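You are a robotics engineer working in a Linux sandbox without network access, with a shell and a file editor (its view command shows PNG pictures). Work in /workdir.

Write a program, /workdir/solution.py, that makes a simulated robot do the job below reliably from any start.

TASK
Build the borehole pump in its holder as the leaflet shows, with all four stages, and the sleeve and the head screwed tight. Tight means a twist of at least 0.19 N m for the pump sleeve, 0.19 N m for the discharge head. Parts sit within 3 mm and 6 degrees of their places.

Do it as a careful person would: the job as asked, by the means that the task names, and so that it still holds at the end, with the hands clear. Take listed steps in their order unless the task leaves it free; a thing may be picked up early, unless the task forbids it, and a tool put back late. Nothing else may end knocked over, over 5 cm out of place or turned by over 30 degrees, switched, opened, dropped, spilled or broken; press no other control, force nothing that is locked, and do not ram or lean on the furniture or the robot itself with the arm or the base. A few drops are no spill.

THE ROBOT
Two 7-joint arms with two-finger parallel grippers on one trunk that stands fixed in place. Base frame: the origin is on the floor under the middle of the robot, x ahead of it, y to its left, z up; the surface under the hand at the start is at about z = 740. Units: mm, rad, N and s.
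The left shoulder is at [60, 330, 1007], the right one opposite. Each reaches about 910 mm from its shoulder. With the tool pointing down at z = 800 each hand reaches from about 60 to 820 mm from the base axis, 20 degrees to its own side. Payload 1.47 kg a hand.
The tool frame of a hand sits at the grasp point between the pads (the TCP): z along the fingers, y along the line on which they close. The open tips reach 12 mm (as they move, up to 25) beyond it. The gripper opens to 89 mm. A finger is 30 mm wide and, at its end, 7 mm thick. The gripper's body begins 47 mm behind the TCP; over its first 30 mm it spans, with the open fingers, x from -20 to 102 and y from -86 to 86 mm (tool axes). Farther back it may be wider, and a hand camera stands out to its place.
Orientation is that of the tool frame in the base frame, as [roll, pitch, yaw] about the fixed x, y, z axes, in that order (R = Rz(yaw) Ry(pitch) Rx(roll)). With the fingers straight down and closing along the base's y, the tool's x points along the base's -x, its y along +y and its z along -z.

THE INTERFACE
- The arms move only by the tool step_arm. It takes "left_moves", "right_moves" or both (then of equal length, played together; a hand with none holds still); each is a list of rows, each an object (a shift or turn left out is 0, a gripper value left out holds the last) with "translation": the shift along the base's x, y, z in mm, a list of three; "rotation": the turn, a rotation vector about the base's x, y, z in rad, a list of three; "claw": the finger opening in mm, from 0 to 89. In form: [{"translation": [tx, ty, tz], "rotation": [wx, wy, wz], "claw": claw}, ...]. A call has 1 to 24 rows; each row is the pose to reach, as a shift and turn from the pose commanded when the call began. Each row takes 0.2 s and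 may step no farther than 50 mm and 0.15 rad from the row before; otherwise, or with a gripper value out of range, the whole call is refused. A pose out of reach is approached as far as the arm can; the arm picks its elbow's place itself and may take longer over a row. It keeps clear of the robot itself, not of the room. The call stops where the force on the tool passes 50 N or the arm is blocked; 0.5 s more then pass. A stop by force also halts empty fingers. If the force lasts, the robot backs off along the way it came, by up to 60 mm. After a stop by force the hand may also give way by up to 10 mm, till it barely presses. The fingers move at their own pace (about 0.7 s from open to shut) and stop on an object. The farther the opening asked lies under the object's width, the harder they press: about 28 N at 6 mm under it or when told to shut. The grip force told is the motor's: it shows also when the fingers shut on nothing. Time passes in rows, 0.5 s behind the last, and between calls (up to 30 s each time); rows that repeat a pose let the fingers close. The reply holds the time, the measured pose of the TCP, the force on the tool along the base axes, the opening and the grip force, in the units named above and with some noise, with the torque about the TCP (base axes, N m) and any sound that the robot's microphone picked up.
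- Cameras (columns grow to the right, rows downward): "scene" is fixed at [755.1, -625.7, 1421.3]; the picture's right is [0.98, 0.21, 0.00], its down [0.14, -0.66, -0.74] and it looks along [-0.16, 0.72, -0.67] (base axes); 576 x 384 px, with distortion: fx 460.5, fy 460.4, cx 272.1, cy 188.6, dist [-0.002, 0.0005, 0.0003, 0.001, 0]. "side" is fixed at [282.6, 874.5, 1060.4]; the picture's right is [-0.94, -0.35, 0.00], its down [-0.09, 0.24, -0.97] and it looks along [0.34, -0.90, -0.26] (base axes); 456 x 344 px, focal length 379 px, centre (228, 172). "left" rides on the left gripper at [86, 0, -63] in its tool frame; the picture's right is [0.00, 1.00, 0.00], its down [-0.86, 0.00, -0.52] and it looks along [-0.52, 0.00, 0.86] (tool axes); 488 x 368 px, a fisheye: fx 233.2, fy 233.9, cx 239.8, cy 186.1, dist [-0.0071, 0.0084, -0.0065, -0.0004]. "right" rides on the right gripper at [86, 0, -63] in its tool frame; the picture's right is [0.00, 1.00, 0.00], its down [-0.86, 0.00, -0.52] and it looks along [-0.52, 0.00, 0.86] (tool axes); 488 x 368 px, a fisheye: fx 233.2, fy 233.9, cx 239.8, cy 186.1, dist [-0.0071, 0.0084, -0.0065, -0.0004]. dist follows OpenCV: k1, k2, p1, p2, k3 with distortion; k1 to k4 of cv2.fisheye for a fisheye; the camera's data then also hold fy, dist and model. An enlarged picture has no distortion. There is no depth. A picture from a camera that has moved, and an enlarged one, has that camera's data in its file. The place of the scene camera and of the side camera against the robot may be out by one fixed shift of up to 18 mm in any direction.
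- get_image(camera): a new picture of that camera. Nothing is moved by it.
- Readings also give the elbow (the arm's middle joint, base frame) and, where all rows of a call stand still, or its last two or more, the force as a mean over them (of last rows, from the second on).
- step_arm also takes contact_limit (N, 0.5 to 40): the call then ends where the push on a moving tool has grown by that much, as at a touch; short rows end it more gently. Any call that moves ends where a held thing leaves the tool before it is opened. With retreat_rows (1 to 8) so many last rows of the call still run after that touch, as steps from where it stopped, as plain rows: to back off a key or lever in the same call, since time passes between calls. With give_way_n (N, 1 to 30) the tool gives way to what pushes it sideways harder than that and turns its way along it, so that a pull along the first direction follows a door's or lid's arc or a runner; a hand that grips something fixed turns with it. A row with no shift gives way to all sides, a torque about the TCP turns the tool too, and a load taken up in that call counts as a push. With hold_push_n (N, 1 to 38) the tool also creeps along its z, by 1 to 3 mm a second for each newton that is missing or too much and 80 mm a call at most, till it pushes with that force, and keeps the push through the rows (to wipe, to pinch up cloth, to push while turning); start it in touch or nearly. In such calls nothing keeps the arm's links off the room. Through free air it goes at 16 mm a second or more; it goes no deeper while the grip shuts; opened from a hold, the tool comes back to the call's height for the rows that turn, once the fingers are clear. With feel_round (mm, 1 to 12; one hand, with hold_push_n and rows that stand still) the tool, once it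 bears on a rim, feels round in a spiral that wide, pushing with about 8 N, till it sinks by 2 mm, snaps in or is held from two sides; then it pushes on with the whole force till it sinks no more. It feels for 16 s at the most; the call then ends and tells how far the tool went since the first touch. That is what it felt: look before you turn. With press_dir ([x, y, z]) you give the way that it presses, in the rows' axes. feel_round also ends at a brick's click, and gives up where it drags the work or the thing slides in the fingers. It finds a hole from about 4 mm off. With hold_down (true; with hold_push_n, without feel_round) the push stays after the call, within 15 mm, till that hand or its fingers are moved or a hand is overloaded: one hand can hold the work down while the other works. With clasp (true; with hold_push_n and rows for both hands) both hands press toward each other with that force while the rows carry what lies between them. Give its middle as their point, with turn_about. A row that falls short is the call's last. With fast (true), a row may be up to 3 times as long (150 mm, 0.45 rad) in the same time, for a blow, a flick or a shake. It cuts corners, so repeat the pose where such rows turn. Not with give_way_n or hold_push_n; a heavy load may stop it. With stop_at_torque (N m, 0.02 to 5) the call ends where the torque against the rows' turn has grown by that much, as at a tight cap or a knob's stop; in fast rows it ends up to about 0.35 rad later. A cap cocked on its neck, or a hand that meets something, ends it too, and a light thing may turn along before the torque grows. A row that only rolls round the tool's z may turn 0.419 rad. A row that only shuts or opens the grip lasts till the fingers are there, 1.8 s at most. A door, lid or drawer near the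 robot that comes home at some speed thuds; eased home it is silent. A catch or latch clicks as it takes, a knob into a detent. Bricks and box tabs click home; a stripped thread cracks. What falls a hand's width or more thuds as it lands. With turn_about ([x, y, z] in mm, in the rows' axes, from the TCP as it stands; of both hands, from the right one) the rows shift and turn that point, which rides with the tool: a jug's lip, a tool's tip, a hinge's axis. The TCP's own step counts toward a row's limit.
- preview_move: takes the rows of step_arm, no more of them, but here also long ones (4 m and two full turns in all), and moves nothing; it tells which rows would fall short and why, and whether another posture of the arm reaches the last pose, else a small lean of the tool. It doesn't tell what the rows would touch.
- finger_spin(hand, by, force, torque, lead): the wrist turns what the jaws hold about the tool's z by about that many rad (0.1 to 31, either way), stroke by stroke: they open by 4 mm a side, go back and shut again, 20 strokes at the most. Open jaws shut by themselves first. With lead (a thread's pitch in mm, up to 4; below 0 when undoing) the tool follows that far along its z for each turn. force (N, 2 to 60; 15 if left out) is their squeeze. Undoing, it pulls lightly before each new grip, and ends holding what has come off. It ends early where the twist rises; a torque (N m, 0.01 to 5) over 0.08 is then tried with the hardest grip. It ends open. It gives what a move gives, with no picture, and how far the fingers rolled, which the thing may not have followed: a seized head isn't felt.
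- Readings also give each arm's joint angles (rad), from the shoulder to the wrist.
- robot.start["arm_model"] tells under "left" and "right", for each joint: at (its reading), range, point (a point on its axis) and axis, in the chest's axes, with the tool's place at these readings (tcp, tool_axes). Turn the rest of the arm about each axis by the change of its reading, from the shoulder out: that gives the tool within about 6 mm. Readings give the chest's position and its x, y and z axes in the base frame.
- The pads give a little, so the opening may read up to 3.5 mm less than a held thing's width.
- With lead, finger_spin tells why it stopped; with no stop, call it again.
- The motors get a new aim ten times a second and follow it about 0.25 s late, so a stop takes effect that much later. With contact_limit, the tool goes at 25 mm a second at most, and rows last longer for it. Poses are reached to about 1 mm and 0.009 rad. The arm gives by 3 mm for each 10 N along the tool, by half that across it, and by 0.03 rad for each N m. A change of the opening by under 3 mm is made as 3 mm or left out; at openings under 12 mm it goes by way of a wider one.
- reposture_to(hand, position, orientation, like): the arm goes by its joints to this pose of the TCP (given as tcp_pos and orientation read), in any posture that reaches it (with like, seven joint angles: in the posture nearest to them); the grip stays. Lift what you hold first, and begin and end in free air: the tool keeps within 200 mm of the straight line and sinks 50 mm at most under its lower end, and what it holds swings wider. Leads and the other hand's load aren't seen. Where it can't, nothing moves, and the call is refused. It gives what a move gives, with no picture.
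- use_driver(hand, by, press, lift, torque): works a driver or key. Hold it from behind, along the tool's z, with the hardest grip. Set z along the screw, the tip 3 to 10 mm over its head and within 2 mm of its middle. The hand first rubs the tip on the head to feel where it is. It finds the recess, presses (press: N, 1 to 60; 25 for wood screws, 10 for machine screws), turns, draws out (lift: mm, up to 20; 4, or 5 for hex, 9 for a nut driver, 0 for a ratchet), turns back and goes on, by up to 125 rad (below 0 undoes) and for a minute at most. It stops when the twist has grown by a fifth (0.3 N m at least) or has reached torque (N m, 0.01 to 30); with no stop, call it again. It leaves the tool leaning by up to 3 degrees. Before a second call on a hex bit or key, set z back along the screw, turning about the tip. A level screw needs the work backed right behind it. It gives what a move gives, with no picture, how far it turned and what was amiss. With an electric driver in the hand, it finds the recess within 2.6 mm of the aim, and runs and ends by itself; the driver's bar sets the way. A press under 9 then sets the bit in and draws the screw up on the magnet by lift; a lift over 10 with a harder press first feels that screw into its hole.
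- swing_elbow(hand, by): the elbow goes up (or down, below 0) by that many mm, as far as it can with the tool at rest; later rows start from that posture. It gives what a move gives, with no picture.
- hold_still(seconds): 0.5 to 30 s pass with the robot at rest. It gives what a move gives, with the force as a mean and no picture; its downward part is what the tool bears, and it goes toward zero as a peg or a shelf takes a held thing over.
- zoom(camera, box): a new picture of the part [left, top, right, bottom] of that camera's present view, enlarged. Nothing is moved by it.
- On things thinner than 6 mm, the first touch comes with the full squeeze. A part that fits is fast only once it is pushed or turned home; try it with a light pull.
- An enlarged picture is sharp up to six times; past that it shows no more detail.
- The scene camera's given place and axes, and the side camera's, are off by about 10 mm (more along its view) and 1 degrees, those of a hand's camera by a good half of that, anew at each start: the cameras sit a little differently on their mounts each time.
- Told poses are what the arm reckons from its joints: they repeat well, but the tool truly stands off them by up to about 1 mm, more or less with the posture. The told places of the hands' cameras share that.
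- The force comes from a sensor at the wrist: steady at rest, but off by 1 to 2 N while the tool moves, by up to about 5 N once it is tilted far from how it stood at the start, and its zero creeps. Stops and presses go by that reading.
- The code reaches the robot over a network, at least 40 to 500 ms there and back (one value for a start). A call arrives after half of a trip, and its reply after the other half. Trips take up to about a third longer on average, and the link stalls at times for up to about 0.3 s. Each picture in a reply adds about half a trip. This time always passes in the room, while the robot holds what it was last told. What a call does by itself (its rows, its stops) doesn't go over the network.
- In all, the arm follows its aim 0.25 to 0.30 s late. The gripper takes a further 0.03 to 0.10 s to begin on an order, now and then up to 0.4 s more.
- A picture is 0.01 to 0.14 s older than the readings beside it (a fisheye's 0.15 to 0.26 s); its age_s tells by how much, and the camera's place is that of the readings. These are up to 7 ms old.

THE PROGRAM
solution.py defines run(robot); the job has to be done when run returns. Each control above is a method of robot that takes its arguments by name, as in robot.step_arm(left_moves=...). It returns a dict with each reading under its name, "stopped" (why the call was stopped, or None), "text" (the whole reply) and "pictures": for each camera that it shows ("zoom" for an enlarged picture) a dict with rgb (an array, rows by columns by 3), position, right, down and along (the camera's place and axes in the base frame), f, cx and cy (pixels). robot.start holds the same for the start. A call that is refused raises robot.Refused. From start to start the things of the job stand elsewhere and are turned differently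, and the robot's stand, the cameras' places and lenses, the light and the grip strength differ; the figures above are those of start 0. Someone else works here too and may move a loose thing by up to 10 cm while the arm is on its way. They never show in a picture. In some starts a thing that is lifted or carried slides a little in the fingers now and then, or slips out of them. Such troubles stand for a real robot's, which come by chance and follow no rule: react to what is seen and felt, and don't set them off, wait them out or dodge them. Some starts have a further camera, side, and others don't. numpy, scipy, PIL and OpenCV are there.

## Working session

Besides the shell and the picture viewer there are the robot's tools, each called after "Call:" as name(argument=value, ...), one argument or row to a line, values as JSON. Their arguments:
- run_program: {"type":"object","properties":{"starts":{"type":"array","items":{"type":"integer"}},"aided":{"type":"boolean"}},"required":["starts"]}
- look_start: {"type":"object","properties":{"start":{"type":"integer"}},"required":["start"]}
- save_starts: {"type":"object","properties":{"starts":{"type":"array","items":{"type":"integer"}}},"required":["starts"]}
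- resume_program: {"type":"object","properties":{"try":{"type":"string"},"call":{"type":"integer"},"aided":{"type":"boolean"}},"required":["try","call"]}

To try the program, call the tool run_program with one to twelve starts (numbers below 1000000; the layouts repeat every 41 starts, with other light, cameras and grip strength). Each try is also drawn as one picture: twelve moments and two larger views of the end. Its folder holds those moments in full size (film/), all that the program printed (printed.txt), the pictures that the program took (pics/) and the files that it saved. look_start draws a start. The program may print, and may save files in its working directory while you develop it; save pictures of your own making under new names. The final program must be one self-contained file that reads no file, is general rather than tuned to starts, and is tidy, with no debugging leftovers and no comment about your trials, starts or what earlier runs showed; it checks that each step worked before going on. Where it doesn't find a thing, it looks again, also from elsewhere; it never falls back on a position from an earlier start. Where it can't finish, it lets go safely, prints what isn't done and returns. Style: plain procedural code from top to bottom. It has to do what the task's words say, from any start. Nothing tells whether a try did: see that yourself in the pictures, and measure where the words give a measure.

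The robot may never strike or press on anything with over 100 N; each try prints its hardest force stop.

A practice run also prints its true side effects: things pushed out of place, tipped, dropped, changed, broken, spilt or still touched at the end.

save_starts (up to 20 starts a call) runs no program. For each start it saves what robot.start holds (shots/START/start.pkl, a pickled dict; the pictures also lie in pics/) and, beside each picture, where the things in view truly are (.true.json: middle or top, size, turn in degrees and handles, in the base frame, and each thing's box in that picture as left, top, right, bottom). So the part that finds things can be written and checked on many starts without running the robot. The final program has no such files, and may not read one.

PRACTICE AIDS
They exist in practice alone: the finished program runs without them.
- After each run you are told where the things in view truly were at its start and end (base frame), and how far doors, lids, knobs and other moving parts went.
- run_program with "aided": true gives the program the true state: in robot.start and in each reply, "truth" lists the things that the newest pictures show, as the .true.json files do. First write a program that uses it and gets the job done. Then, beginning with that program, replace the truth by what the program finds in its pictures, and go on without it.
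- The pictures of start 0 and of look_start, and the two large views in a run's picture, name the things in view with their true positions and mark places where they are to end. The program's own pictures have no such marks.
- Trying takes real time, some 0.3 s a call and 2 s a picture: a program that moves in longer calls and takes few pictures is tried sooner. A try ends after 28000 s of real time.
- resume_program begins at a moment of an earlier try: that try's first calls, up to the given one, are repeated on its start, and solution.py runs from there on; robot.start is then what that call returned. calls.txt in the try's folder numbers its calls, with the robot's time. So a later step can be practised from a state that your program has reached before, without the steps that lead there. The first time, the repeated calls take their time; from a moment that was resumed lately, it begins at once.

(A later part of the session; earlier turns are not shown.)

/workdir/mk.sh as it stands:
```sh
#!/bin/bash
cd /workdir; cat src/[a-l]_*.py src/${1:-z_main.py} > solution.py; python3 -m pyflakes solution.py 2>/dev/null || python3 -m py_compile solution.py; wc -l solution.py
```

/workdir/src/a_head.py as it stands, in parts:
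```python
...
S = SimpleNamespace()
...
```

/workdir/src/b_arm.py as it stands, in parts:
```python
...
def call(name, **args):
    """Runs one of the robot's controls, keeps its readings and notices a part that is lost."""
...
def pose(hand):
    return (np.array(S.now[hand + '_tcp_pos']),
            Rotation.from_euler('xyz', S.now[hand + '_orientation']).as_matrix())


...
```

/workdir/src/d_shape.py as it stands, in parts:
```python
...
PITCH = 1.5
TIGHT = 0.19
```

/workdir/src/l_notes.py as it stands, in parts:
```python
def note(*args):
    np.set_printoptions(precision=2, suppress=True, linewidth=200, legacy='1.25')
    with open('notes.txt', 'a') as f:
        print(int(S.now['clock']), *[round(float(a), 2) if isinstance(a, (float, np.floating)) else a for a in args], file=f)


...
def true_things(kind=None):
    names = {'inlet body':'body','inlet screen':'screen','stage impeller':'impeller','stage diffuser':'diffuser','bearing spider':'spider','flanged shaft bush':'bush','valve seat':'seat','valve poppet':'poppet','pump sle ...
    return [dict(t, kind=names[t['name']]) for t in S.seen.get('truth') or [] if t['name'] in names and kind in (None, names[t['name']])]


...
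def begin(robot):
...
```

```bash
cd /workdir; grep -n "" runs/040_start99/notes.txt | sed -n 1,12p; grep -n -E "sleeve|head|spin|axis" runs/040_start99/notes.txt | sed -n 1,80p | cut -c1-220 | head -70; sed -n '/^42[0-9] /,/^447 /p' runs/040_start99/trace.txt | cut -c1-330
```

```text
1:36 mount right [ 3.14  4.57  9.74  0.85 -0.31 -0.62] [620.91  81.07 740.  ] [0.95 0.6  0.49 0.95 0.93]
2:55 mount left [-2.8  -1.78 -3.49  1.07 -0.46 -0.37] [620.19  79.94 740.  ] [0.91 0.75 0.9  0.89 0.93]
3:55 [('impeller', 0.94), ('impeller', 0.92), ('diffuser', 0.89), ('screen', 0.88), ('impeller', 0.88), ('head', 0.85), ('diffuser', 0.84), ('seat', 0.84), ('diffuser', 0.81), ('poppet', 0.81), ('diffuser', 0.81), ('impeller', 0.8), ('spider', 0.78), ('sleeve', 0.7), ('body', 0.67), ('bush', 0.85)]
4:76 locate body 0.75 0.76 [-5.89 -3.53  0.  ]
5:76 yaw body 21.77 1.69 0.6
6:76 plan (2.6447459196251994, 'right')
7:87 locate body 0.71 0.69 [1.61 0.26 0.  ]
8:92 grip body 10.1 [-0.32  0.99  0.04] 35.41
9:99 held body [-0.44 -0.19 -0.32  0.  ] [ 1.43 -0.02 -2.76 -0.  ] [0.86 0.88]
10:99 TRUTH body [-0.78  0.77 -0.36] tilt 1 0.37 yaw 1.02
11:99 axis holder [1.74 1.93] 0.77
12:104 lower body True 4.1 [-0.08 -0.66  4.1 ] [-0.6, -0.8, -3.1]
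3:55 [('impeller', 0.94), ('impeller', 0.92), ('diffuser', 0.89), ('screen', 0.88), ('impeller', 0.88), ('head', 0.85), ('diffuser', 0.84), ('seat', 0.84), ('diffuser', 0.81), ('poppet', 0.81), ('diffuser', 0.81), ('impe
11:99 axis holder [1.74 1.93] 0.77
15:106 axis holder [2.65 2.19] 0.77
19:115 axis holder [1.86 2.43] 0.8
23:123 axis holder [2.3  2.02] 0.76
44:203 axis holder [ 0.24 -1.46] 0.91
48:211 axis holder [ 0.57 -1.6 ] 0.9
56:238 axis tip [ 0.03 -1.24] 0.97
65:266 axis tip [ 0.21 -1.27] 0.97
73:291 axis tip [ 0.54 -1.54] 0.97
82:319 axis tip [ 0.28 -1.31] 0.97
90:348 axis tip [ 0.44 -1.04] 0.98
99:377 axis tip [ 0.03 -1.37] 0.97
107:408 axis tip [1.36 0.64] 0.97
116:440 axis tip [ 0.28 -0.8 ] 0.98
124:469 axis tip [1.43 0.64] 0.98
132:497 axis tip [ 0.29 -1.  ] 0.97
140:522 axis tip [ 0.46 -1.46] 0.97
148:546 axis tip [ 0.45 -1.41] 0.99
156:569 axis seat [ 0.97 -2.46] 0.92
159:582 locate sleeve 0.62 0.77 [-2.59 -5.99 -0.02]
161:594 locate sleeve 0.63 0.62 [ 2.4   0.56 -0.01]
163:594 across sleeve 2.62 left 3.14 1.2 True
164:607 locate sleeve 0.76 0.76 [-3.33 -0.45 -0.  ]
165:613 grip sleeve 58.0 [ 0.03 -0.13  0.56] 31.53
166:615 put sleeve 0.98 [390.   0. 740.]
169:641 locate sleeve 0.6 0.61 [7.35 8.91 0.  ]
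170:647 grip sleeve 57.6 [ 0.21 -0.32 -0.41] 0.15
171:654 held sleeve [-0.15  0.27  0.    0.  ] [ 0.27  0.27 -1.87  0.  ] [0.92 0.92]
172:654 TRUTH sleeve [-0.45 -0.12 -0.  ] tilt 0 0.07 yaw -29.89
173:654 axis seat [ 1.06 -1.82] 0.7
174:664 lower sleeve False -0.2 [-1.06  0.52 -0.2 ] [0.8, 0.6, -4.1]
175:667 seated sleeve 2.0 0.82 0.82 0.44
176:723 spin sleeve 14.0 None [-0.95  0.78 -1.91]
177:759 spin sleeve 4.68 the twist at the wrist rose to the torque asked for [-0.55  0.78 -2.41]
178:761 seated sleeve 4.0 0.81 0.8 0.51
180:769 locate head 0.67 0.67 [-1.73 -2.11  0.  ]
181:774 grip head 58.0 [ 0.08 -0.34 -0.47] 14.9
182:781 held head [-0.34 -0.48 -0.09  0.  ] [ 1.31 -0.14 -2.54 -0.  ] [0.6 0.7]
183:781 TRUTH head [ 0.71 -0.66 -0.7 ] tilt 0 0.11 yaw 18.97
184:781 axis sleeve [1.3  2.91] 0.78
185:785 lower head False 2.8 [-0.14  0.08  2.8 ] [-0.5, 0.5, -0.7]
186:789 seated head 3.0 0.62 0.61 0.51
187:846 spin head 14.0 None [-2.39 -2.15  0.1 ]
188:906 spin head 14.0 None [-2.39 -2.15  1.5 ]
189:957 spin head 14.0 None [-2.09 -2.15  2.7 ]
190:1009 spin head 14.0 None [-1.79 -3.15  3.5 ]
191:1068 spin head 14.0 None [-1.69 -2.35  4.7 ]
192:1119 spin head 14.0 None [-1.39 -1.45  5.3 ]
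193:1119 TROUBLE the head does not come tight
194:1145 missing 40 ['head']
195:1145 stray head 558.0 222.0 0.07
196:1160 pose head 0.0 [560.06 207.6  786.04] 89.79
197:1188 missing -40 ['head']
198:1188 stray head 616.0 -46.0 0.06
199:1188 stray head 564.0 -42.0 0.05
200:1202 pose head 0.17 [630.44 -18.85 749.06] 130.84
201:1222 pose head 0.0 [568.56 -41.76 766.91] 105.99
202:1222 TROUBLE the head is not found
203:1251 missing 40 ['head']
204:1251 stray head 554.0 230.0 0.07
205:1251 stray head 646.0 224.0 0.05
206:1265 pose head 0.0 [556.65 222.49 785.76] 74.37
207:1289 pose head 0.15 [620.92 204.48 765.26] 48.59
208:1320 missing -40 ['head']
209:1320 stray head 616.0 -44.0 0.07
210:1320 stray head 566.0 -40.0 0.05
211:1334 pose head 0.17 [630.03 -18.53 749.89] 131.13
212:1354 pose head 0.0 [556.37 -35.14 766.46] 91.01
213:1354 TROUBLE the head is not found
421 764.6 repo l [339.5, 460.1, 1037.4] [3.136, 0.0, 0.003] 68.8 [-0.4, -0.1, 0.2] [-0.414, -0.586, -0.019, 2.367, -0.005, 1.361, -0.426] []
422 767.5 repo r [696.5, -104.6, 994.7] [-3.142, -0.262, -0.791] 88.9 [0.1, 0.5, 0.0] [0.433, 0.677, -0.017, 1.045, -0.241, 1.332, 1.257] []
423 769.2 step r [723.5, -96.3, 849.5] [-3.14, -0.262, -0.78] 70.9 [0.0, 0.4, 0.1] [0.426, 0.874, -0.031, 1.126, -0.251, 1.054, 1.304] ["right joints allow a turn about the tool's z of: [2.094, -4.538]"]
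425 770.6 step r [727.7, -103.3, 816.8] [3.14, -0.26, -0.787] 70.9 [-0.2, 0.5, 0.0] [0.417, 0.925, -0.037, 1.131, -0.251, 1.002, 1.309] ["right joints allow a turn about the tool's z of: [2.094, -4.538]"]
426 773.4 step r [736.2, -112.2, 772.1] [3.14, -0.26, -0.787] 70.9 [0.0, 0.5, -0.4] [0.401, 1.012, -0.044, 1.107, -0.251, 0.935, 1.307] ["right joints allow a turn about the tool's z of: [2.094, -4.538]"]
427 774.6 step r [736.1, -112.2, 772.2] [3.14, -0.26, -0.787] 58.0 [-0.9, 0.3, 0.5] [0.401, 1.011, -0.044, 1.108, -0.251, 0.935, 1.307] ["right joints allow a turn about the tool's z of: [2.094, -4.538]"]
428 775.9 step r [735.9, -111.9, 832.6] [3.14, -0.258, -0.787] 58.0 [-0.2, 0.5, -3.7] [0.403, 0.927, -0.042, 1.082, -0.237, 1.044, 1.278] ["right joints allow a turn about the tool's z of: [2.094, -4.538]"]
429 778.0 step r [709.2, -120.6, 1011.2] [3.14, -0.258, -0.787] 58.0 [-0.3, 0.5, -3.8] [0.417, 0.723, -0.045, 0.927, -0.211, 1.396, 1.199] ["right joints allow a turn about the tool's z of: [1.92, -4.363]"]
430 780.0 repo r [558.1, 43.3, 1010.7] [3.138, -0.262, 0.524] 58.0 [0.2, 0.6, -3.8] [0.632, 0.302, 0.026, 1.609, -0.054, 0.972, 0.159] []
431 781.9 step r [558.4, 45.1, 971.5] [3.138, -0.26, 0.522] 58.0 [0.2, 0.3, -4.0] [0.632, 0.33, 0.028, 1.682, -0.061, 0.873, 0.169] ["right joints allow a turn about the tool's z of: [3.491, -3.665]"]
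433 783.7 step r [620.4, 81.5, 970.6] [-3.136, -0.255, 0.52] 58.0 [-0.3, 0.0, -3.9] [0.618, 0.604, 0.031, 1.269, -0.052, 1.014, 0.145] ["right joints allow a turn about the tool's z of: [3.142, -3.491]"]
434 785.5 step r [620.7, 81.8, 949.0] [3.138, -0.264, 0.524] 58.0 [-0.5, 0.5, -0.7] [0.623, 0.611, 0.028, 1.323, -0.063, 0.948, 0.152] ["right joints allow a turn about the tool's z of: [3.142, -3.491]"]
435 786.8 step r [621.5, 81.8, 947.6] [3.138, -0.264, 0.524] 68.4 [0.1, 0.5, -0.1] [0.623, 0.613, 0.028, 1.323, -0.063, 0.944, 0.152] ["right joints allow a turn about the tool's z of: [3.142, -3.491]"]
436 788.0 step r [607.4, 74.6, 1005.9] [3.138, -0.264, 0.524] 68.4 [-0.1, 0.4, 0.0] [0.623, 0.525, 0.033, 1.295, -0.061, 1.059, 0.15] ["right joints allow a turn about the tool's z of: [3.142, -3.491]"]
437 789.2 step r [598.7, 68.0, 1050.1] [3.138, -0.265, 0.522] 68.4 [0.0, 0.7, -0.1] [0.621, 0.482, 0.038, 1.236, -0.059, 1.162, 0.147] ["right joints allow a turn about the tool's z of: [3.142, -3.316]"]
439 790.8 step r [616.4, 79.6, 1008.3] [3.138, -0.057, 0.521] 68.4 [0.0, 0.7, -0.4] [0.628, 0.96, 0.038, 0.49, -0.042, 1.634, 0.124] ['right hand out of reach, approached as far as the arm can: row 3 (row 3: the arm is stretched; short by 14.0 mm and 0.052 rad)', "right joints allow a turn about the tool's z of: [2.967, -3.316]"
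440 795.0 step r [621.4, 82.3, 944.9] [-3.138, -0.003, 0.521] 68.4 [0.1, 0.4, -0.3] [0.62, 1.014, 0.045, 0.567, -0.035, 1.559, 0.12] ["right joints allow a turn about the tool's z of: [2.967, -3.316]"]
441 846.1 fing r [619.1, 80.7, 946.5] [-3.133, 0.009, -0.911] 72.4 [-0.1, 0.8, -0.2] [0.67, 0.956, -0.106, 0.668, 0.096, 1.511, 1.513] ['fingers rolled: 13.998', 'strokes: 6']
442 906.1 fing r [619.1, 80.7, 947.9] [-3.135, -0.003, 0.799] 72.4 [-0.1, 0.9, 0.0] [0.586, 0.988, 0.138, 0.607, -0.106, 1.548, -0.134] ['fingers rolled: 13.998', 'strokes: 6']
443 957.5 fing r [619.4, 80.7, 949.1] [-3.131, 0.009, -0.628] 72.4 [-0.2, 0.8, -0.2] [0.644, 0.972, -0.042, 0.632, 0.047, 1.532, 1.248] ['fingers rolled: 13.998', 'strokes: 6']
444 1009.4 fing r [619.7, 79.7, 949.9] [3.128, 0.01, -2.065] 72.7 [-0.1, 0.9, 0.0] [0.696, 0.997, -0.223, 0.595, 0.204, 1.56, 2.637] ['fingers rolled: 13.998', 'strokes: 6']
445 1068.5 fing r [619.8, 80.5, 951.1] [-3.131, 0.01, -0.355] 72.4 [-0.5, 0.9, -0.1] [0.628, 0.997, -0.003, 0.579, 0.017, 1.562, 0.983] ['fingers rolled: 13.998', 'strokes: 6']
446 1119.9 fing r [620.1, 81.4, 951.7] [3.136, 0.021, -1.787] 72.7 [-0.3, 1.0, 0.0] [0.686, 0.977, -0.173, 0.621, 0.162, 1.539, 2.372] ['fingers rolled: 13.998', 'strokes: 6']
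447 1121.2 step r [574.8, 48.6, 997.0] [3.138, 0.026, -1.785] 72.7 [-0.1, 0.7, 0.0] [0.752, 0.606, -0.201, 1.129, 0.136, 1.401, 2.351] ["right joints allow a turn about the tool's z of: [0.698, -5.76]"]
```

```bash
cd /workdir; for d in runs/040_* runs/03[0-6]_*; do echo "== $d"; grep -E "(lower|seated|spin) (head|sleeve)|axis (sleeve|seat)|plan .*|TRUTH head" $d/notes.txt | tail -14 | grep -v plan | cut -c1-130 | awk '{$1="";printf "%s |", $0} END {print ""}' | sed 's/the twist at the wrist rose to the torque asked for/TQ/g' | cut -c1-700; done 2>/dev/null | head -70
```

```text
== runs/040_start107
 axis seat [ 1.29 -0.34] 0.62 | lower sleeve False 0.7 [-0.01 0.29 0.7 ] [-0.1, 0.5, -3.2] | seated sleeve -1.0 0.77 0.77 0.42 | spin sleeve 14.0 None [-0.99 -0.14 -3.41] | spin sleeve 3.98 TQ [-0.19 0.46 -3.91] | seated sleeve -3.0 0.81 0.78 0.55 | TRUTH head [ 1.21 1.1 -0.3 ] tilt 0 0.13 yaw -7.42 | axis sleeve [ 0.84 -1.36] 0.69 | lower head False 0.6 [-0.37 -0.28 0.6 ] [-0.6, 0.4, -2.7] | seated head 0.0 0.72 0.72 0.38 | spin head 14.0 None [ 0.56 0.78 -2.8 ] | spin head 5.08 TQ [ 0.96 1.08 -3.3 ] | seated head 1.0 0.69 0.69 0.29 |
== runs/040_start123
 axis seat [1.04 0.74] 0.66 | lower sleeve False 0.2 [0.03 0.06 0.2 ] [-0.3, -1.8, -3.4] | seated sleeve -1.0 0.82 0.82 0.39 | spin sleeve 14.0 None [-1.58 0.23 -1.51] | spin sleeve 4.7 TQ [-1.48 0.13 -2.91] | seated sleeve 0.0 0.78 0.78 0.51 | TRUTH head [0.74 0.89 1.6 ] tilt 0 0.21 yaw 18.93 | axis sleeve [-2.1 -0.8] 0.67 | lower head False 1.4 [ 0.47 -0.14 1.4 ] [1.4, 1.1, -1.0] | seated head 1.0 0.75 0.75 0.48 | spin head 14.0 None [ 1.45 1.07 -1.6 ] | spin head 4.87 TQ [ 1.75 0.67 -2.6 ] | seated head 0.0 0.73 0.73 0.42 |
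== runs/040_start125
 axis seat [ 0.78 -1.96] 0.67 | lower sleeve False 0.1 [0.17 0.08 0.1 ] [0.2, 0.6, -4.4] | seated sleeve 1.0 0.72 0.72 0.43 | spin sleeve 14.0 None [ 0.3 1.06 -2.51] | spin sleeve 4.68 TQ [-0. 1.76 -3.31] | seated sleeve -1.0 0.71 0.71 0.41 | TRUTH head [-0.29 1.18 -0.1 ] tilt 0 0.23 yaw 1.81 | axis sleeve [ 0.94 -1.38] 0.63 | lower head False 0.3 [0.45 0.44 0.3 ] [0.7, 0.8, -3.6] | seated head 2.0 0.7 0.7 0.34 | spin head 14.0 None [ 0.33 0.38 -3. ] | spin head 4.68 TQ [-0.47 1.08 -3.6 ] | seated head 2.0 0.67 0.67 0.27 |
== runs/040_start128
 spin sleeve 14.0 None [-1.75 0.12 -3.01] | spin sleeve 4.85 TQ [-1.95 0.02 -4.61] | seated sleeve 1.0 0.83 0.83 0.55 | TRUTH head [-0.83 -0.22 3.4 ] tilt 3 0.06 yaw 14.89 | axis sleeve [0.21 2.92] 0.68 | lower head True 3.8 [0.1 0.02 3.8 ] [1.2, 1.3, -2.5] | TRUTH head [-0.66 -0.35 1.43] tilt 1 0.59 yaw 15.14 | axis sleeve [0.87 3.22] 0.72 | lower head True 1.3 [-0.05 -0.91 1.3 ] [-0.9, -1.0, -2.3] | seated head 0.0 0.82 0.82 0.56 | spin head 14.0 None [-1.08 -2.04 -2.7 ] | spin head 4.68 TQ [-0.78 -1.84 -3.9 ] | seated head -1.0 0.7 0.7 0.21 |
== runs/040_start164
 axis seat [1.55 0.46] 0.68 | lower sleeve False 0.2 [-0.32 -0.1 0.2 ] [-1.2, -1.0, -1.6] | seated sleeve 0.0 0.78 0.78 0.49 | spin sleeve 14.0 None [-2.61 -0.09 -2.41] | spin sleeve 4.9 TQ [-1.81 0.81 -3.51] | seated sleeve 0.0 0.78 0.78 0.5 | TRUTH head [-1.09 -0.6 0.1 ] tilt 0 0.24 yaw 22.91 | axis sleeve [-0.82 2.76] 0.64 | lower head False 0.5 [-0.01 -0.23 0.5 ] [0.0, -0.7, -4.3] | seated head 0.0 0.75 0.75 0.35 | spin head 14.0 None [-0.64 -2.1 -2.1 ] | spin head 4.87 TQ [-0.84 -2.6 -3.3 ] | seated head 0.0 0.69 0.69 0.38 |
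== runs/040_start178
 axis seat [-0.56 0.2 ] 0.65 | lower sleeve False -0.3 [ 0.32 0.35 -0.3 ] [1.0, 1.0, -3.5] | seated sleeve 1.0 0.76 0.76 0.54 | spin sleeve 14.0 None [-0.71 0.94 -1.61] | spin sleeve 4.75 TQ [-0.61 0.54 -2.61] | seated sleeve 2.0 0.81 0.81 0.55 | TRUTH head [-0.28 0.68 -0.61] tilt 0 0.3 yaw 10.02 | axis sleeve [0.15 0.36] 0.77 | lower head False 0.2 [0.08 0.5 0.2 ] [-1.5, 1.1, -5.6] | seated head 2.0 0.85 0.85 0.66 | spin head 14.0 None [-1.52 1.39 -2. ] | spin head 4.75 TQ [-1.82 1.39 -1.9 ] | seated head -1.0 0.73 0.73 0.47 |
== runs/040_start180
 axis seat [1.11 0.32] 0.65 | lower sleeve False 1.9 [0.05 0.14 1.9 ] [-1.5, 1.2, -4.2] | seated sleeve 0.0 0.77 0.77 0.49 | spin sleeve 14.0 None [-2. 0.23 -2.21] | spin sleeve 5.03 TQ [-2. 0.23 -3.01] | seated sleeve 2.0 0.71 0.71 0.52 | TRUTH head [ 0.78 -0.65 0.71] tilt 0 0.36 yaw -29.2 | axis sleeve [-2.78 0.61] 0.75 | lower head False 0.61 [0.94 0.47 0.61] [0.9, 0.2, -3.5] | seated head 2.0 0.73 0.73 0.5 | spin head 14.0 None [ 2.19 0.34 -3.2 ] | spin head 5.34 TQ [ 2.39 0.34 -4.5 ] | seated head 3.0 0.75 0.73 0.54 |
== runs/040_start185
 axis seat [ 0.67 -0.56] 0.65 | lower sleeve False -0.2 [ 0.12 -0.09 -0.2 ] [0.4, -0.5, -4.7] | seated sleeve -1.0 0.8 0.8 0.37 | spin sleeve 14.0 None [-1.31 1.09 -2.51] | spin sleeve 4.59 TQ [-0.81 1.39 -3.61] | seated sleeve 2.0 0.76 0.76 0.48 | TRUTH head [0.79 0.29 0.01] tilt 0 0.46 yaw 19.57 | axis sleeve [-0.86 0.97] 0.78 | lower head False 0.2 [0.17 0.04 0.2 ] [-0.2, -1.8, -4.7] | seated head 1.0 0.84 0.84 0.64 | spin head 14.0 None [-0.48 0.36 -1. ] | spin head 4.99 TQ [ 0.62 1.16 -0.5 ] | seated head 0.0 0.7 0.7 0.41 |
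== runs/040_start189
 axis seat [ 2.04 -0.58] 0.68 | lower sleeve False -0.2 [-1.06 0.21 -0.2 ] [-0.8, 1.2, -4.2] | seated sleeve -1.0 0.82 0.82 0.43 | spin sleeve 14.0 None [-1.59 0.44 -3.61] | spin sleeve 4.08 TQ [-2.79 -0.36 -3.91] | seated sleeve 0.0 0.76 0.76 0.48 | TRUTH head [-0.88 1.31 -0.3 ] tilt 0 0.34 yaw -7.02 | axis sleeve [ 2.05 -1.05] 0.69 | lower head False 0.39 [-0.32 -0.64 0.39] [-1.2, -1.1, -3.1] | seated head 2.0 0.74 0.74 0.33 | spin head 14.0 None [-2.4 0.31 -2.5 ] | spin head 5.06 TQ [-2.1 0.21 -3. ] | seated head -1.0 0.74 0.74 0.29 |
== runs/040_start192
 axis seat [2.45 0.37] 0.65 | lower sleeve False -0.2 [-0.61 -0.25 -0.2 ] [-1.3, -1.4, -4.0] | seated sleeve -1.0 0.68 0.68 0.36 | spin sleeve 14.0 None [-2.2 -0.26 -2.81] | spin sleeve 4.57 TQ [-1.5 0.14 -3.41] | seated sleeve 2.0 0.71 0.71 0.4 | TRUTH head [-0.02 0.9 0.1 ] tilt 0 0.34 yaw 18.16 | axis sleeve [1.55 1.03] 0.61 | lower head False 2.6 [0.39 0.02 2.6 ] [-0.8, -1.6, -0.8] | seated head 0.0 0.72 0.72 0.26 | spin head 14.0 None [-0.1 -0.21 -1.9 ] | spin head 4.87 TQ [ 0.2 -0.61 -3.2 ] | seated head 1.0 0.66 0.66 0.3 |
== runs/040_start95
 axis seat [1.82 0.29] 0.68 | lower sleeve False 1.2 [ 0.2 -0.14 1.2 ] [-1.5, 1.2, -3.6] | seated sleeve 0.0 0.8 0.8 0.46 | spin sleeve 14.0 None [-2.02 1.2 -1.71] | spin sleeve 4.94 TQ [-2.32 0.1 -2.21] | seated sleeve 0.0 0.82 0.82 0.51 | TRUTH head [ 1.33 0.16 -0.1 ] tilt 0 0.12 yaw -29.91 | axis sleeve [-2.53 -0.9 ] 0.69 | lower head False 0.2 [ 0.13 -0.02 0.2 ] [1.4, -0.9, -3.8] | seated head 1.0 0.77 0.77 0.47 | spin head 14.0 None [ 2.62 -0.5 -2.4 ] | spin head 4.71 TQ [ 2.12 -0. -2.8 ] | seated head 2.0 0.71 0.71 0.43 |
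== runs/040_start99
 spin sleeve 14.0 None [-0.95 0.78 -1.91] | spin sleeve 4.68 TQ [-0.55 0.78 -2.41] | seated sleeve 4.0 0.81 0.8 0.51 | TRUTH head [ 0.71 -0.66 -0.7 ] tilt 0 0.11 yaw 18.97 | axis sleeve [1.3 2.91] 0.78 | lower head False 2.8 [-0.14 0.08 2.8 ] [-0.5, 0.5, -0.7] | seated head 3.0 0.62 0.61 0.51 | spin head 14.0 None [-2.39 -2.15 0.1 ] | spin head 14.0 None [-2.39 -2.15 1.5 ] | spin head 14.0 None [-2.09 -2.15 2.7 ] | spin head 14.0 None [-1.79 -3.15 3.5 ] | spin head 14.0 None [-1.69 -2.35 4.7 ] | spin head 14.0 None [-1.39 -1.45 5.3 ] |
== runs/030_start50
 axis seat [ 4.28 -0.43] 0.91 |
== runs/030_start51
 axis seat [ 2.41 -0.75] 0.91 |
== runs/030_start82
 axis seat [4.58 0.47] 0.9 |
== runs/030_start95

== runs/031_start107

== runs/031_start110
 axis seat [ 2.45 -0.78] 0.92 | axis seat [ 2.16 -2.37] 0.71 | lower sleeve False -0.1 [-0.1 0.41 -0.1 ] [-1.0, 0.4, -2.6] | spin sleeve 14.0 None [-1.15 2.15 9.41] ['chest position: [-0.1, 0.0, 1007.0]', 'chest axes: [[1.0, 0.0, 0.0], [0.0, 1.0, 0. | spin sleeve 4.01 TQ [-0.75 2.15 9.71] ['chest axes: [[1.0, 0.0, 0.0], [0.0, | seated sleeve 5.0 0.82 0.76 0.48 | TRUTH head [ 0.39 1.35 -0.3 ] tilt 0 0.44 yaw 18.68 | axis sleeve [ 0.66 -1.77] 0.7 | lower head True 0.29 [-0.17 -0.54 0.29] [-0.9, 0.3, -2.2] | spin head 0.04 TQ [0.45 1.46 8.3 ] ['chest axes: [[1.0, 0.0, 0.0], [0.0, 1.0, | seated head 5.0 0.78 0.63 0.61 |
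== runs/031_start86
 axis seat [ 0.3 -1.29] 0.68 | lower sleeve False 0.8 [-0.24 0.43 0.8 ] [1.9, 1.5, -3.2] | spin sleeve 14.0 None [-0.95 0.61 8.81] ['chest position: [-0.0, 0.0, 1007.0]', 'chest axes: [[1.0, 0.0, 0.0], [0.0, 1.0, 0. | spin sleeve 4.01 TQ [-0.65 1.31 9.31] ['chest axes: [[1.0, 0.0, 0.0], [0.0, | seated sleeve 2.0 0.78 0.78 0.49 | TRUTH head [-0.09 -0.15 2.75] tilt 0 4.26 yaw 10.1 | axis sleeve [0.29 0.74] 0.59 | lower head True 3.96 [ 0.03 -0.11 3.96] [0.1, 0.8, -2.3] | TRUTH head [-0.42 -0.5 2.13] tilt 1 0.21 yaw 9.18 | axis sleeve [0.24 0.1 ] 0.63 | lower head False 2.82 [ 0.43 -0.6 2.82] [0.4, -0.1, 2.3] | spin head 0.04 TQ [-3.83 -0.35 8.7 ] ['chest axes: [[1.0, 0.0, 0.0], [0.0, 1 | seate
== runs/031_start95
 axis seat [ 1.88 -1.04] 0.93 |
== runs/031_start98

== runs/031_start99

== runs/032_start123
 axis seat [ 1.03 -0.82] 0.95 |
== runs/032_start124
 axis seat [ 0.65 -0.61] 0.91 | axis seat [ 0.47 -0.03] 0.67 | lower sleeve False 0.1 [-0.44 0.48 0.1 ] [-0.8, 0.7, -4.0] | spin sleeve 14.0 None [-0.53 0.04 -2.91] ['chest position: [-0.2, 0.2, 1007.0]', 'chest axes: [[1.0, 0.0, 0.0], [0.0, 1.0, 0. | spin sleeve 4.7 TQ [-0.23 -0.56 -3.61] ['chest axes: [[1.0, 0.0, 0.0], [0.0, | seated sleeve 2.0 0.79 0.79 0.53 | TRUTH head [0.35 1.26 0.41] tilt 0 0.34 yaw -3.97 | axis sleeve [-0.54 -0.26] 0.77 | lower head False 0.5 [ 0.16 -0.29 0.5 ] [-0.6, -1.4, -2.7] | spin head 14.0 None [-0.85 0.8 -2.7 ] ['chest position: [-0.2, 0.2, 1007.0]', 'chest axes: [[1.0, 0.0, 0.0], [0.0, 1.0, 0.0] | spin head 4.87 TQ [-0.85 0.3 -4.3 ] ['chest axes: [[1.0, 0.0,
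== runs/032_start125
 axis seat [ 2.28 -0.28] 0.9 |
== runs/032_start126
 axis seat [1.24 0.31] 0.92 | axis seat [ 1.49 -0.42] 0.66 | lower sleeve False 0.5 [0.05 0.44 0.5 ] [0.1, -0.6, -2.8] | spin sleeve 14.0 None [-1.21 -0.54 -2.81] ['chest position: [0.1, -0.2, 1007.0]', 'chest axes: [[1.0, 0.0, 0.0], [0.0, 1.0, 0. | spin sleeve 4.76 TQ [-0.71 0.06 -3.91] ['chest axes: [[1.0, 0.0, 0.0], [0.0, | seated sleeve 1.0 0.72 0.72 0.45 | TRUTH head [0.47 0.92 0.1 ] tilt 0 0.22 yaw 13.44 | axis sleeve [ 0.44 -0.01] 0.73 | lower head False 0.7 [-0.37 -0.21 0.7 ] [0.1, -1.2, -3.3] | spin head 14.0 None [-0.34 0.47 -3.7 ] ['chest position: [0.1, -0.2, 1007.0]', 'chest axes: [[1.0, 0.0, 0.0], [0.0, 1.0, 0.0] | spin head 5.11 TQ [-0.24 1.07 -6. ] ['chest axes: [[1.0, 0.0, 0
== runs/032_start127

== runs/032_start128
 axis seat [0.99 1.06] 0.93 |
== runs/032_start129
 axis seat [-0.58 -1.14] 0.93 | axis seat [-0.59 -1.18] 0.67 | lower sleeve False 0.3 [-0.48 -0.05 0.3 ] [1.6, -0.3, -1.3] | spin sleeve 14.0 None [ 1.08 0.43 -2.11] ['chest position: [0.1, -0.1, 1007.0]', 'chest axes: [[1.0, 0.0, 0.0], [0.0, 1.0, 0. | spin sleeve 4.59 TQ [ 1.38 1.03 -2.81] ['chest axes: [[1.0, 0.0, 0.0], [0.0, | seated sleeve 1.0 0.78 0.78 0.54 | TRUTH head [-0.21 0.91 0.49] tilt 0 0.16 yaw -20.06 | axis sleeve [1.23 0.13] 0.95 | lower head False 0.5 [-0.37 0.01 0.5 ] [0.0, 1.3, -3.4] | spin head 14.0 None [-0.74 0.22 -1.9 ] ['chest position: [0.1, -0.1, 1007.0]', 'chest axes: [[1.0, 0.0, 0.0], [0.0, 1.0, 0.0] | spin head 4.76 TQ [-0.84 0.22 -1.9 ] ['chest axes: [[1.0, 0.0,
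== runs/032_start130
 axis seat [1.42 2.19] 0.93 | axis seat [0.76 1.82] 0.7 | lower sleeve False -0.2 [-0.6 0. -0.2] [0.8, -0.5, -4.4] | spin sleeve 14.0 None [ 0.36 -0.31 -2.51] ['chest position: [-0.2, 0.1, 1007.2]', 'chest axes: [[1.0, 0.0, 0.0], [0.0, 1.0, 0. | spin sleeve 4.01 TQ [ 0.86 0.39 -2.41] ['chest axes: [[1.0, 0.0, 0.0], [0.0, | seated sleeve 0.0 0.87 0.87 0.49 | TRUTH head [-0.61 -0.73 -0.4 ] tilt 0 0.31 yaw -15.62 | axis sleeve [1.01 2.12] 0.7 | lower head True 0.5 [-0.46 -0.79 0.5 ] [-0.8, -0.3, -2.8] | spin head 14.0 None [-1.5 -1.07 -2.1 ] ['chest position: [-0.2, 0.1, 1007.2]', 'chest axes: [[1.0, 0.0, 0.0], [0.0, 1.0, 0.0] | spin head 4.71 TQ [ 0.3 -1.27 -3. ] ['chest axes: [[1.0, 0.0, 0.0]
== runs/032_start131
 axis seat [ 1.59 -1.31] 0.91 | axis seat [ 2.53 -1.68] 0.69 | lower sleeve True -0.09 [-1.12 0.41 -0.09] [-0.8, 0.4, -2.4] | spin sleeve 14.0 None [-0.51 0.59 -3.41] ['chest position: [-0.1, 0.3, 1007.0]', 'chest axes: [[1.0, 0.0, 0.0], [0.0, 1.0, 0. | spin sleeve 4.59 TQ [-0.51 0.39 -4.91] ['chest axes: [[1.0, 0.0, 0.0], [0.0, | seated sleeve -1.0 0.69 0.69 0.37 | TRUTH head [ 0.37 0.16 -0.4 ] tilt 0 0.08 yaw 17.14 | axis sleeve [ 1.42 -0.71] 0.66 | lower head False 2.8 [0.59 0.26 2.8 ] [-1.1, -0.4, 1.1] | spin head 14.0 None [-1.92 0.04 -3.4 ] ['chest position: [-0.1, 0.3, 1007.0]', 'chest axes: [[1.0, 0.0, 0.0], [0.0, 1.0, 0.0] | spin head 4.7 TQ [-2.02 -0.36 -4.5 ] ['chest axes: [[1.0, 
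== runs/032_start132
 axis seat [ 2.54 -0.76] 0.93 | axis seat [ 1.55 -0.9 ] 0.63 | lower sleeve False -0.1 [-0.23 0.8 -0.1 ] [-0.5, 0.8, -4.6] | spin sleeve 14.0 None [-1.29 1.06 -3.81] ['chest position: [-0.0, -0.1, 1007.0]', 'chest axes: [[1.0, 0.0, 0.0], [0.0, 1.0, 0 | spin sleeve 4.59 TQ [-1.59 1.26 -5.81] ['chest axes: [[1.0, 0.0, 0.0], [0.0, | seated sleeve 2.0 0.78 0.78 0.51 | TRUTH head [1.89 0.03 0.1 ] tilt 1 0.13 yaw -16.02 | axis sleeve [-0.11 -0.29] 0.61 | lower head False 2.4 [0.69 0.49 2.4 ] [-0.9, 1.4, -0.2] | spin head 14.0 None [-0.29 -0.39 -3.9 ] ['chest position: [-0.0, -0.1, 1007.0]', 'chest axes: [[1.0, 0.0, 0.0], [0.0, 1.0, 0.0 | spin head 4.7 TQ [-0.49 -0.29 -5.4 ] ['chest axes: [[1.0, 0.
== runs/033_start123
 axis seat [1.09 0.1 ] 0.94 |
== runs/033_start127
 axis seat [ 1.11 -0.08] 0.93 | axis seat [ 2.01 -0.74] 0.69 | lower sleeve False 1.4 [ 0.55 -0.22 1.4 ] [0.5, 1.1, -2.5] | spin sleeve 14.0 None [-1.99 0.72 -3.51] ['chest position: [-0.0, -0.0, 1007.0]', 'chest axes: [[1.0, 0.0, 0.0], [0.0, 1.0, 0 | spin sleeve 4.0 TQ [-1.79 2.02 -4.31] ['chest axes: [[1.0, 0.0, 0.0], [0.0, | seated sleeve 0.0 0.75 0.75 0.46 | TRUTH head [ 0.35 -0.24 0.27] tilt 0 0.42 yaw 9.44 | axis sleeve [0.13 0.85] 0.66 | lower head False 0.39 [0.4 0.12 0.39] [0.9, 2.4, -1.6] | spin head 14.0 None [-0.17 -0.73 -2.4 ] ['chest position: [-0.0, -0.0, 1007.0]', 'chest axes: [[1.0, 0.0, 0.0], [0.0, 1.0, 0.0 | spin head 4.35 TQ [-0.27 0.57 -3.8 ] ['chest axes: [[1.0, 0.0, 0.
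== runs/034_start123
```

```bash
cd /workdir; cp runs/040_start99/state_420.pkl tmp/state.pkl; sed -n '418,447p' runs/040_start99/calls.txt | cut -c1-200; cat > src/y_exp.py <<'EOF'


def show(tag):
    call('zoom', camera='scene', box=[150, 0, 450, 300])
    for t in true_things('head') + true_things('sleeve'):
        note(tag, t['kind'], t['centre'], t.get('tilt'), t.get('yaw'), pose('right')[0], S.now['right_wrist_force'], S.now['right_moment'])


def run(robot):
    begin(robot)
    S.axis['right'] = np.array([621.49, 82.85])
    show('start')
    for i in range(4):
        reply = call('finger_spin', hand='right', by=2.4, force=20, torque=2 * TIGHT, lead=PITCH)
        note(reply['text'].splitlines()[-4:])
        show('spin')
EOF
./mk.sh y_exp.py
```

```text
418 760.2 s step_arm
419 761.5 s step_arm
420 761.5 s zoom
421 764.6 s reposture_to
422 767.5 s reposture_to
423 769.2 s step_arm
424 769.3 s zoom
425 770.6 s step_arm
426 773.4 s step_arm
427 774.6 s step_arm
428 775.9 s step_arm
429 778.0 s step_arm
430 780.0 s reposture_to
431 781.9 s step_arm
432 782.0 s zoom
433 783.7 s step_arm
434 785.5 s step_arm
435 786.8 s step_arm
436 788.0 s step_arm
437 789.2 s step_arm
438 789.3 s zoom
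439 790.8 s step_arm
440 795.0 s step_arm
441 846.1 s finger_spin
442 906.1 s finger_spin
443 957.5 s finger_spin
444 1009.4 s finger_spin
445 1068.5 s finger_spin
446 1119.9 s finger_spin
447 1121.2 s step_arm
1554 solution.py
```

Call:
resume_program(
  try="040_start99",
  call=440,
  aided=true,
)

```text
start 99: the program ran to its end; ended at 863 s after 9 calls; force stops 0; side effects: none; picture: runs/041_start99/film.png
truly, at the start (base frame, mm): inlet body middle [878.0, -80.0, 813.0], turned 21.0 degrees; inlet screen middle [510.0, 362.0, 752.0], turned 58.0 degrees; stage impeller middle [563.0, 508.0, 749.0], turned -131.0 degrees; stage diffuser middle [614.0, -73.0, 750.0], turned 117.0 degrees; stage impeller middle [703.0, 230.0, 749.0], turned -45.0 degrees; stage diffuser middle [351.0, -205.0, 750.0], turned -112.0 degrees; stage impeller middle [749.0, 10.0, 749.0], turned -36.0 degrees; stage diffuser middle [697.0, -249.0, 750.0], turned 121.0 degrees; stage impeller middle [573.0, 278.0, 749.0], turned -167.0 degrees; stage diffuser middle [526.0, 19.0, 750.0], turned 76.0 degrees; bearing spider middle [528.0, 176.0, 748.0], turned -157.0 degrees; flanged shaft bush middle [696.0, 395.0, 752.0], turned 126.0 degrees; valve seat middle [541.0, -155.0, 749.0], turned 174.0 degrees; valve poppet middle [399.0, 17.0, 754.0], turned -170.0 degrees; pump sleeve middle [741.0, 111.0, 769.0], turned -110.0 degrees; discharge head middle [737.0, -114.0, 762.0], turned -79.0 degrees
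truly, at the end (base frame, mm): inlet body middle [620.0, 80.0, 821.0], turned -92.0 degrees; inlet screen middle [620.0, 80.0, 770.0], turned 111.0 degrees; stage impeller middle [620.0, 80.0, 803.0], turned -91.0 degrees; stage diffuser middle [620.0, 79.0, 824.0], turned -137.0 degrees; stage impeller middle [620.0, 80.0, 823.0], turned 27.0 degrees; stage diffuser middle [620.0, 80.0, 864.0], turned -18.0 degrees; stage impeller middle [620.0, 80.0, 863.0], turned -29.0 degrees; stage diffuser middle [620.0, 79.0, 844.0], turned -137.0 degrees; stage impeller middle [620.0, 80.0, 843.0], turned -92.0 degrees; stage diffuser middle [620.0, 80.0, 804.0], turned 79.0 degrees; bearing spider middle [620.0, 80.0, 882.0], turned -107.0 degrees; flanged shaft bush middle [620.0, 80.0, 886.0], turned -174.0 degrees; valve seat middle [620.0, 79.0, 898.0], turned -80.0 degrees; valve poppet middle [620.0, 79.0, 914.0], turned -113.0 degrees; pump sleeve middle [620.0, 80.0, 850.0], turned -62.0 degrees; discharge head middle [621.0, 80.0, 937.0], turned 166.0 degrees
```

```bash
cd /workdir; cat runs/041_start99/notes.txt | cut -c1-260; cat runs/041_start99/trace.txt | cut -c1-300
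```

```text
795 start head [619.0, 80.0, 937.0] 14 -4.0 [621.2  82.5 944.8] [0.1, 0.4, -0.3] [-0.09, 0.02, -0.01]
795 start sleeve [620.0, 80.0, 850.0] 0 -61.0 [621.2  82.5 944.8] [0.1, 0.4, -0.3] [-0.09, 0.02, -0.01]
803 ['chest position: [-0.0, -0.1, 1007.1]', 'chest axes: [[1.0, 0.0, 0.0], [0.0, 1.0, 0.0], [0.0, 0.0, 1.0]]', 'fingers rolled: 2.409', 'strokes: 2']
803 spin head [620.0, 81.0, 937.0] 14 -141.0 [619.3  79.4 945.5] [0.2, 0.6, -0.2] [-0.11, 0.02, 0.0]
803 spin sleeve [620.0, 80.0, 850.0] 0 -61.0 [619.3  79.4 945.5] [0.2, 0.6, -0.2] [-0.11, 0.02, 0.0]
824 ['chest position: [-0.0, -0.1, 1007.1]', 'chest axes: [[1.0, 0.0, 0.0], [0.0, 1.0, 0.0], [0.0, 0.0, 1.0]]', 'fingers rolled: 2.409', 'strokes: 2']
824 spin head [621.0, 79.0, 937.0] 15 81.0 [619.2  81.  945.7] [-0.2, 0.8, -0.1] [-0.14, -0.04, 0.0]
824 spin sleeve [620.0, 80.0, 850.0] 0 -62.0 [619.2  81.  945.7] [-0.2, 0.8, -0.1] [-0.14, -0.04, 0.0]
847 ['chest position: [-0.0, -0.1, 1007.1]', 'chest axes: [[1.0, 0.0, 0.0], [0.0, 1.0, 0.0], [0.0, 0.0, 1.0]]', 'fingers rolled: 2.409', 'strokes: 3']
847 spin head [619.0, 80.0, 937.0] 16 -57.0 [620.   80.6 946.5] [-0.1, 0.6, -0.1] [-0.13, -0.03, -0.01]
847 spin sleeve [620.0, 80.0, 850.0] 0 -62.0 [620.   80.6 946.5] [-0.1, 0.6, -0.1] [-0.13, -0.03, -0.01]
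862 ['chest position: [-0.0, -0.1, 1007.1]', 'chest axes: [[1.0, 0.0, 0.0], [0.0, 1.0, 0.0], [0.0, 0.0, 1.0]]', 'fingers rolled: 2.409', 'strokes: 2']
862 spin head [621.0, 80.0, 937.0] 15 166.0 [619.   80.4 946.3] [-0.2, 0.5, -0.2] [-0.1, -0.04, 0.0]
862 spin sleeve [620.0, 80.0, 850.0] 0 -62.0 [619.   80.4 946.3] [-0.2, 0.5, -0.2] [-0.1, -0.04, 0.0]
422 803.3 fing r [619.3, 79.4, 945.5] [-3.138, 0.003, -1.878] 72.4 [0.2, 0.6, -0.2] [0.724, 0.97, -0.262, 0.66, 0.215, 1.524, 2.445] ['fingers rolled: 2.409', 'strokes: 2']
424 824.1 fing r [619.2, 81.0, 945.7] [-3.14, 0.007, -2.194] 72.4 [-0.2, 0.8, -0.1] [0.733, 0.976, -0.286, 0.654, 0.237, 1.525, 2.754] ['fingers rolled: 2.409', 'strokes: 2']
426 847.2 fing r [620.0, 80.6, 946.5] [-3.133, 0.003, -1.436] 73.1 [-0.1, 0.6, -0.1] [0.693, 0.965, -0.169, 0.656, 0.138, 1.517, 2.026] ['fingers rolled: 2.409', 'strokes: 3']
428 862.8 fing r [619.0, 80.4, 946.3] [-3.133, 0.002, -1.752] 73.4 [-0.2, 0.5, -0.2] [0.71, 0.962, -0.211, 0.668, 0.168, 1.515, 2.334] ['fingers rolled: 2.409', 'strokes: 2']
```

```bash
cd /workdir; cat dev.py; ls runs/040_start99/pics | grep -E "^4[23]" 
```

```text
import json,glob,pickle,sys,numpy as np,cv2
from PIL import Image
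np.set_printoptions(precision=2,suppress=True,linewidth=170)
import os
exec(''.join(open(f).read() for f in sorted(glob.glob('/workdir/src/[a-l]_*.py'))))
NAMES={'inlet body':'body','inlet screen':'screen','stage impeller':'impeller','stage diffuser':'diffuser','bearing spider':'spider','flanged shaft bush':'bush','valve seat':'seat','valve poppet':'poppet','pump sleeve':'sleeve','discharge head':'head'}
def note(*a): pass
def truth(s):
    T={}
    for f in glob.glob(f'/workdir/shots/{s%41}/pics/*.true.json'):
        for t in json.load(open(f))['things']:
            if t['name'] in NAMES: T[(t['name'],tuple(t['centre']))]=dict(t,kind=NAMES[t['name']])
    return list(T.values())
def load(f,err=np.zeros(6)):
    p=json.load(open(f.replace('.png','.json')));p['rgb']=np.array(Image.open(f).convert('RGB'))
    v=prepared(p,err);v['raw']=p['rgb'];v['file']=f;return v
def draw(v,P,col=(255,0,0),k=1,im=None):
    if im is None: im=cv2.resize(v['raw'],None,fx=k,fy=k,interpolation=cv2.INTER_CUBIC)
    for u in (project(v,P)+0.5)*k-0.5: cv2.circle(im,(int(u[0]*16),int(u[1]*16)),16,col,-1,cv2.LINE_AA,4)
    return im
def sheet(ims,cols,out='/workdir/tmp/a.png'):
    h=max(i.shape[0] for i in ims);w=max(i.shape[1] for i in ims);M=np.zeros((h*((len(ims)+cols-1)//cols),w*cols,3),np.uint8)
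    for k,i in enumerate(ims): M[k//cols*h:k//cols*h+i.shape[0],k%cols*w:k%cols*w+i.shape[1]]=i
    Image.fromarray(M).save(out)
def setup(s=0):
    d=pickle.load(open(f'/workdir/shots/{s}/start.pkl','rb'));S.arms=d['arm_model'];S.chest=np.array(d['chest position']);S.now=d
def surveys():
    """(start, views) with calibrated cameras where the run has calibration pictures"""
    out=[]
    for d in sorted(glob.glob('/workdir/runs/02[56]_start*')):
        s=int(d.split('start')[-1]);fs=sorted(glob.glob(d+'/pics/*zoom.png'));V=[load(f) for f in fs]
        if len(fs)>=16:
            c=d+'/mount.npy'
            if not os.path.exists(c):
                h=find_holder(V[:8]);np.save(c,[fit_mount(V[12:16],h)[0],fit_mount(V[8:12],h)[0]])
            m=np.load(c);V=[corrected(v,m[i//4]) for i,v in enumerate(V[:8])]
        out.append((s,V[:8],len(fs)>=16))
    return out
def calsets(pattern):
    out=[]
    for d in sorted(glob.glob(pattern)):
        fs=sorted(glob.glob(d+'/pics/*zoom.png'))
        if len(fs)<18: continue
        V=[load(f) for f in fs[:18]];h=find_holder(V[:8])
        for hand,o in (('right',8),('left',13)):
            out.append(dict(name=d[-7:]+hand,views=[V[o],V[o+1],V[o+2],V[o+3+('028' in d)]],fingers=V[o+4-('028' in d)],holder=h))
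    return out
def runviews(d,word):
    """(note words, calibrated view, holder) for each note line holding the word"""
    calls=np.array([float(l.split()[1]) for l in open(f'{d}/calls.txt') if 'zoom' in l])
    fs=sorted(glob.glob(f'{d}/pics/*zoom.png'));M={}
    for c in calsets(d):
        v=c['fingers'];R=v['told_axes']@CAMERA_AXES.T;tcp=v['told_eye']-R@CAMERA_PLACE
        m,h,q=fit_mount(c['views'],c['holder'],v,finger_edges(tcp,R));M['right' if 'right' in c['name'] else 'left']=m
    out=[];hand='left'
    for l in open(f'{d}/notes.txt'):
        if ' plan ' in l or ' raise ' in l or ' relay ' in l: hand='right' if 'right' in l else 'left'
        if word in l:
            f=fs[np.argmin(np.abs(calls-int(l.split()[0])-0.5))];out.append((l.split(),load(f,M[hand]),h,hand))
    return out
def survey(d):
    fs=sorted(glob.glob(d+'/pics/*zoom.png'));c=d+'/mount2.pkl'
    if len(fs)<18: return None
    if not os.path.exists(c):
        M={}
        for cs in calsets(d):
            v=cs['fingers'];R=v['told_axes']@CAMERA_AXES.T;tcp=v['told_eye']-R@CAMERA_PLACE
            m,h,q=fit_mount(cs['views'],cs['holder'],v,finger_edges(tcp,R));M['right' if 'right' in cs['name'] else 'left']=m
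        pickle.dump((M,h),open(c,'wb'))
    M,h=pickle.load(open(c,'rb'))
    V=[load(f,M['left' if i<4 else 'right']) for i,f in enumerate(fs[:8])]
    S.holder=h;S.mount=M;S.leaflet=find_leaflet(V);find_parts(V,[])
    return V
def unshot(f):
    v=pickle.load(open(f,'rb'));v['raw']=v['rgb'];v['rgb']=np.float32(v['rgb']);v['edges']=edge_field(v['rgb']);v['free']=np.ones(v['rgb'].shape[:2],np.float32);return v
def zooms(d):
    """call number -> view with the run's final mounts"""
    st=pickle.load(open(sorted(glob.glob(d+'/state_*.pkl'),key=lambda f:int(f.split('_')[-1][:-4]))[0],'rb'))
    calls=[(int(l.split()[0]),float(l.split()[1])) for l in open(f'{d}/calls.txt') if 'zoom' in l and 'refused' not in l.lower()]
    fs=sorted(glob.glob(f'{d}/pics/*zoom.png'),key=lambda f:int(os.path.basename(f).split('_')[0]))
    def get(t):
        k=int(np.argmin([abs(c[1]-t-0.5) for c in calls]));j=json.load(open(fs[k].replace('.png','.json')))
        tr=[l.split() for l in open(d+'/trace.txt')];prev=[l for l in tr if float(l[1])<=calls[k][1]+0.01][-1]
        return load(fs[k],st['mount']['left' if prev[3]=='l' else 'right'])
    return get
def state(d,n):
    vars(S).update(pickle.load(open(f'{d}/state_{n}.pkl','rb')))
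def studies(pattern='runs/03[7-9]_*/study_*.pkl'):
    out=[]
    for f in sorted(glob.glob(pattern)):
        d=pickle.load(open(f,'rb'));d['file']=f
        for v in d['views']:
            v['raw']=v['rgb'];v['rgb']=np.float32(v['rgb']);v['edges']=edge_field(v['rgb']);v['free']=np.ones(v['rgb'].shape[:2],np.float32)
        out.append(d)
    return out
424_zoom.json
424_zoom.png
430_zoom.json
430_zoom.png
```

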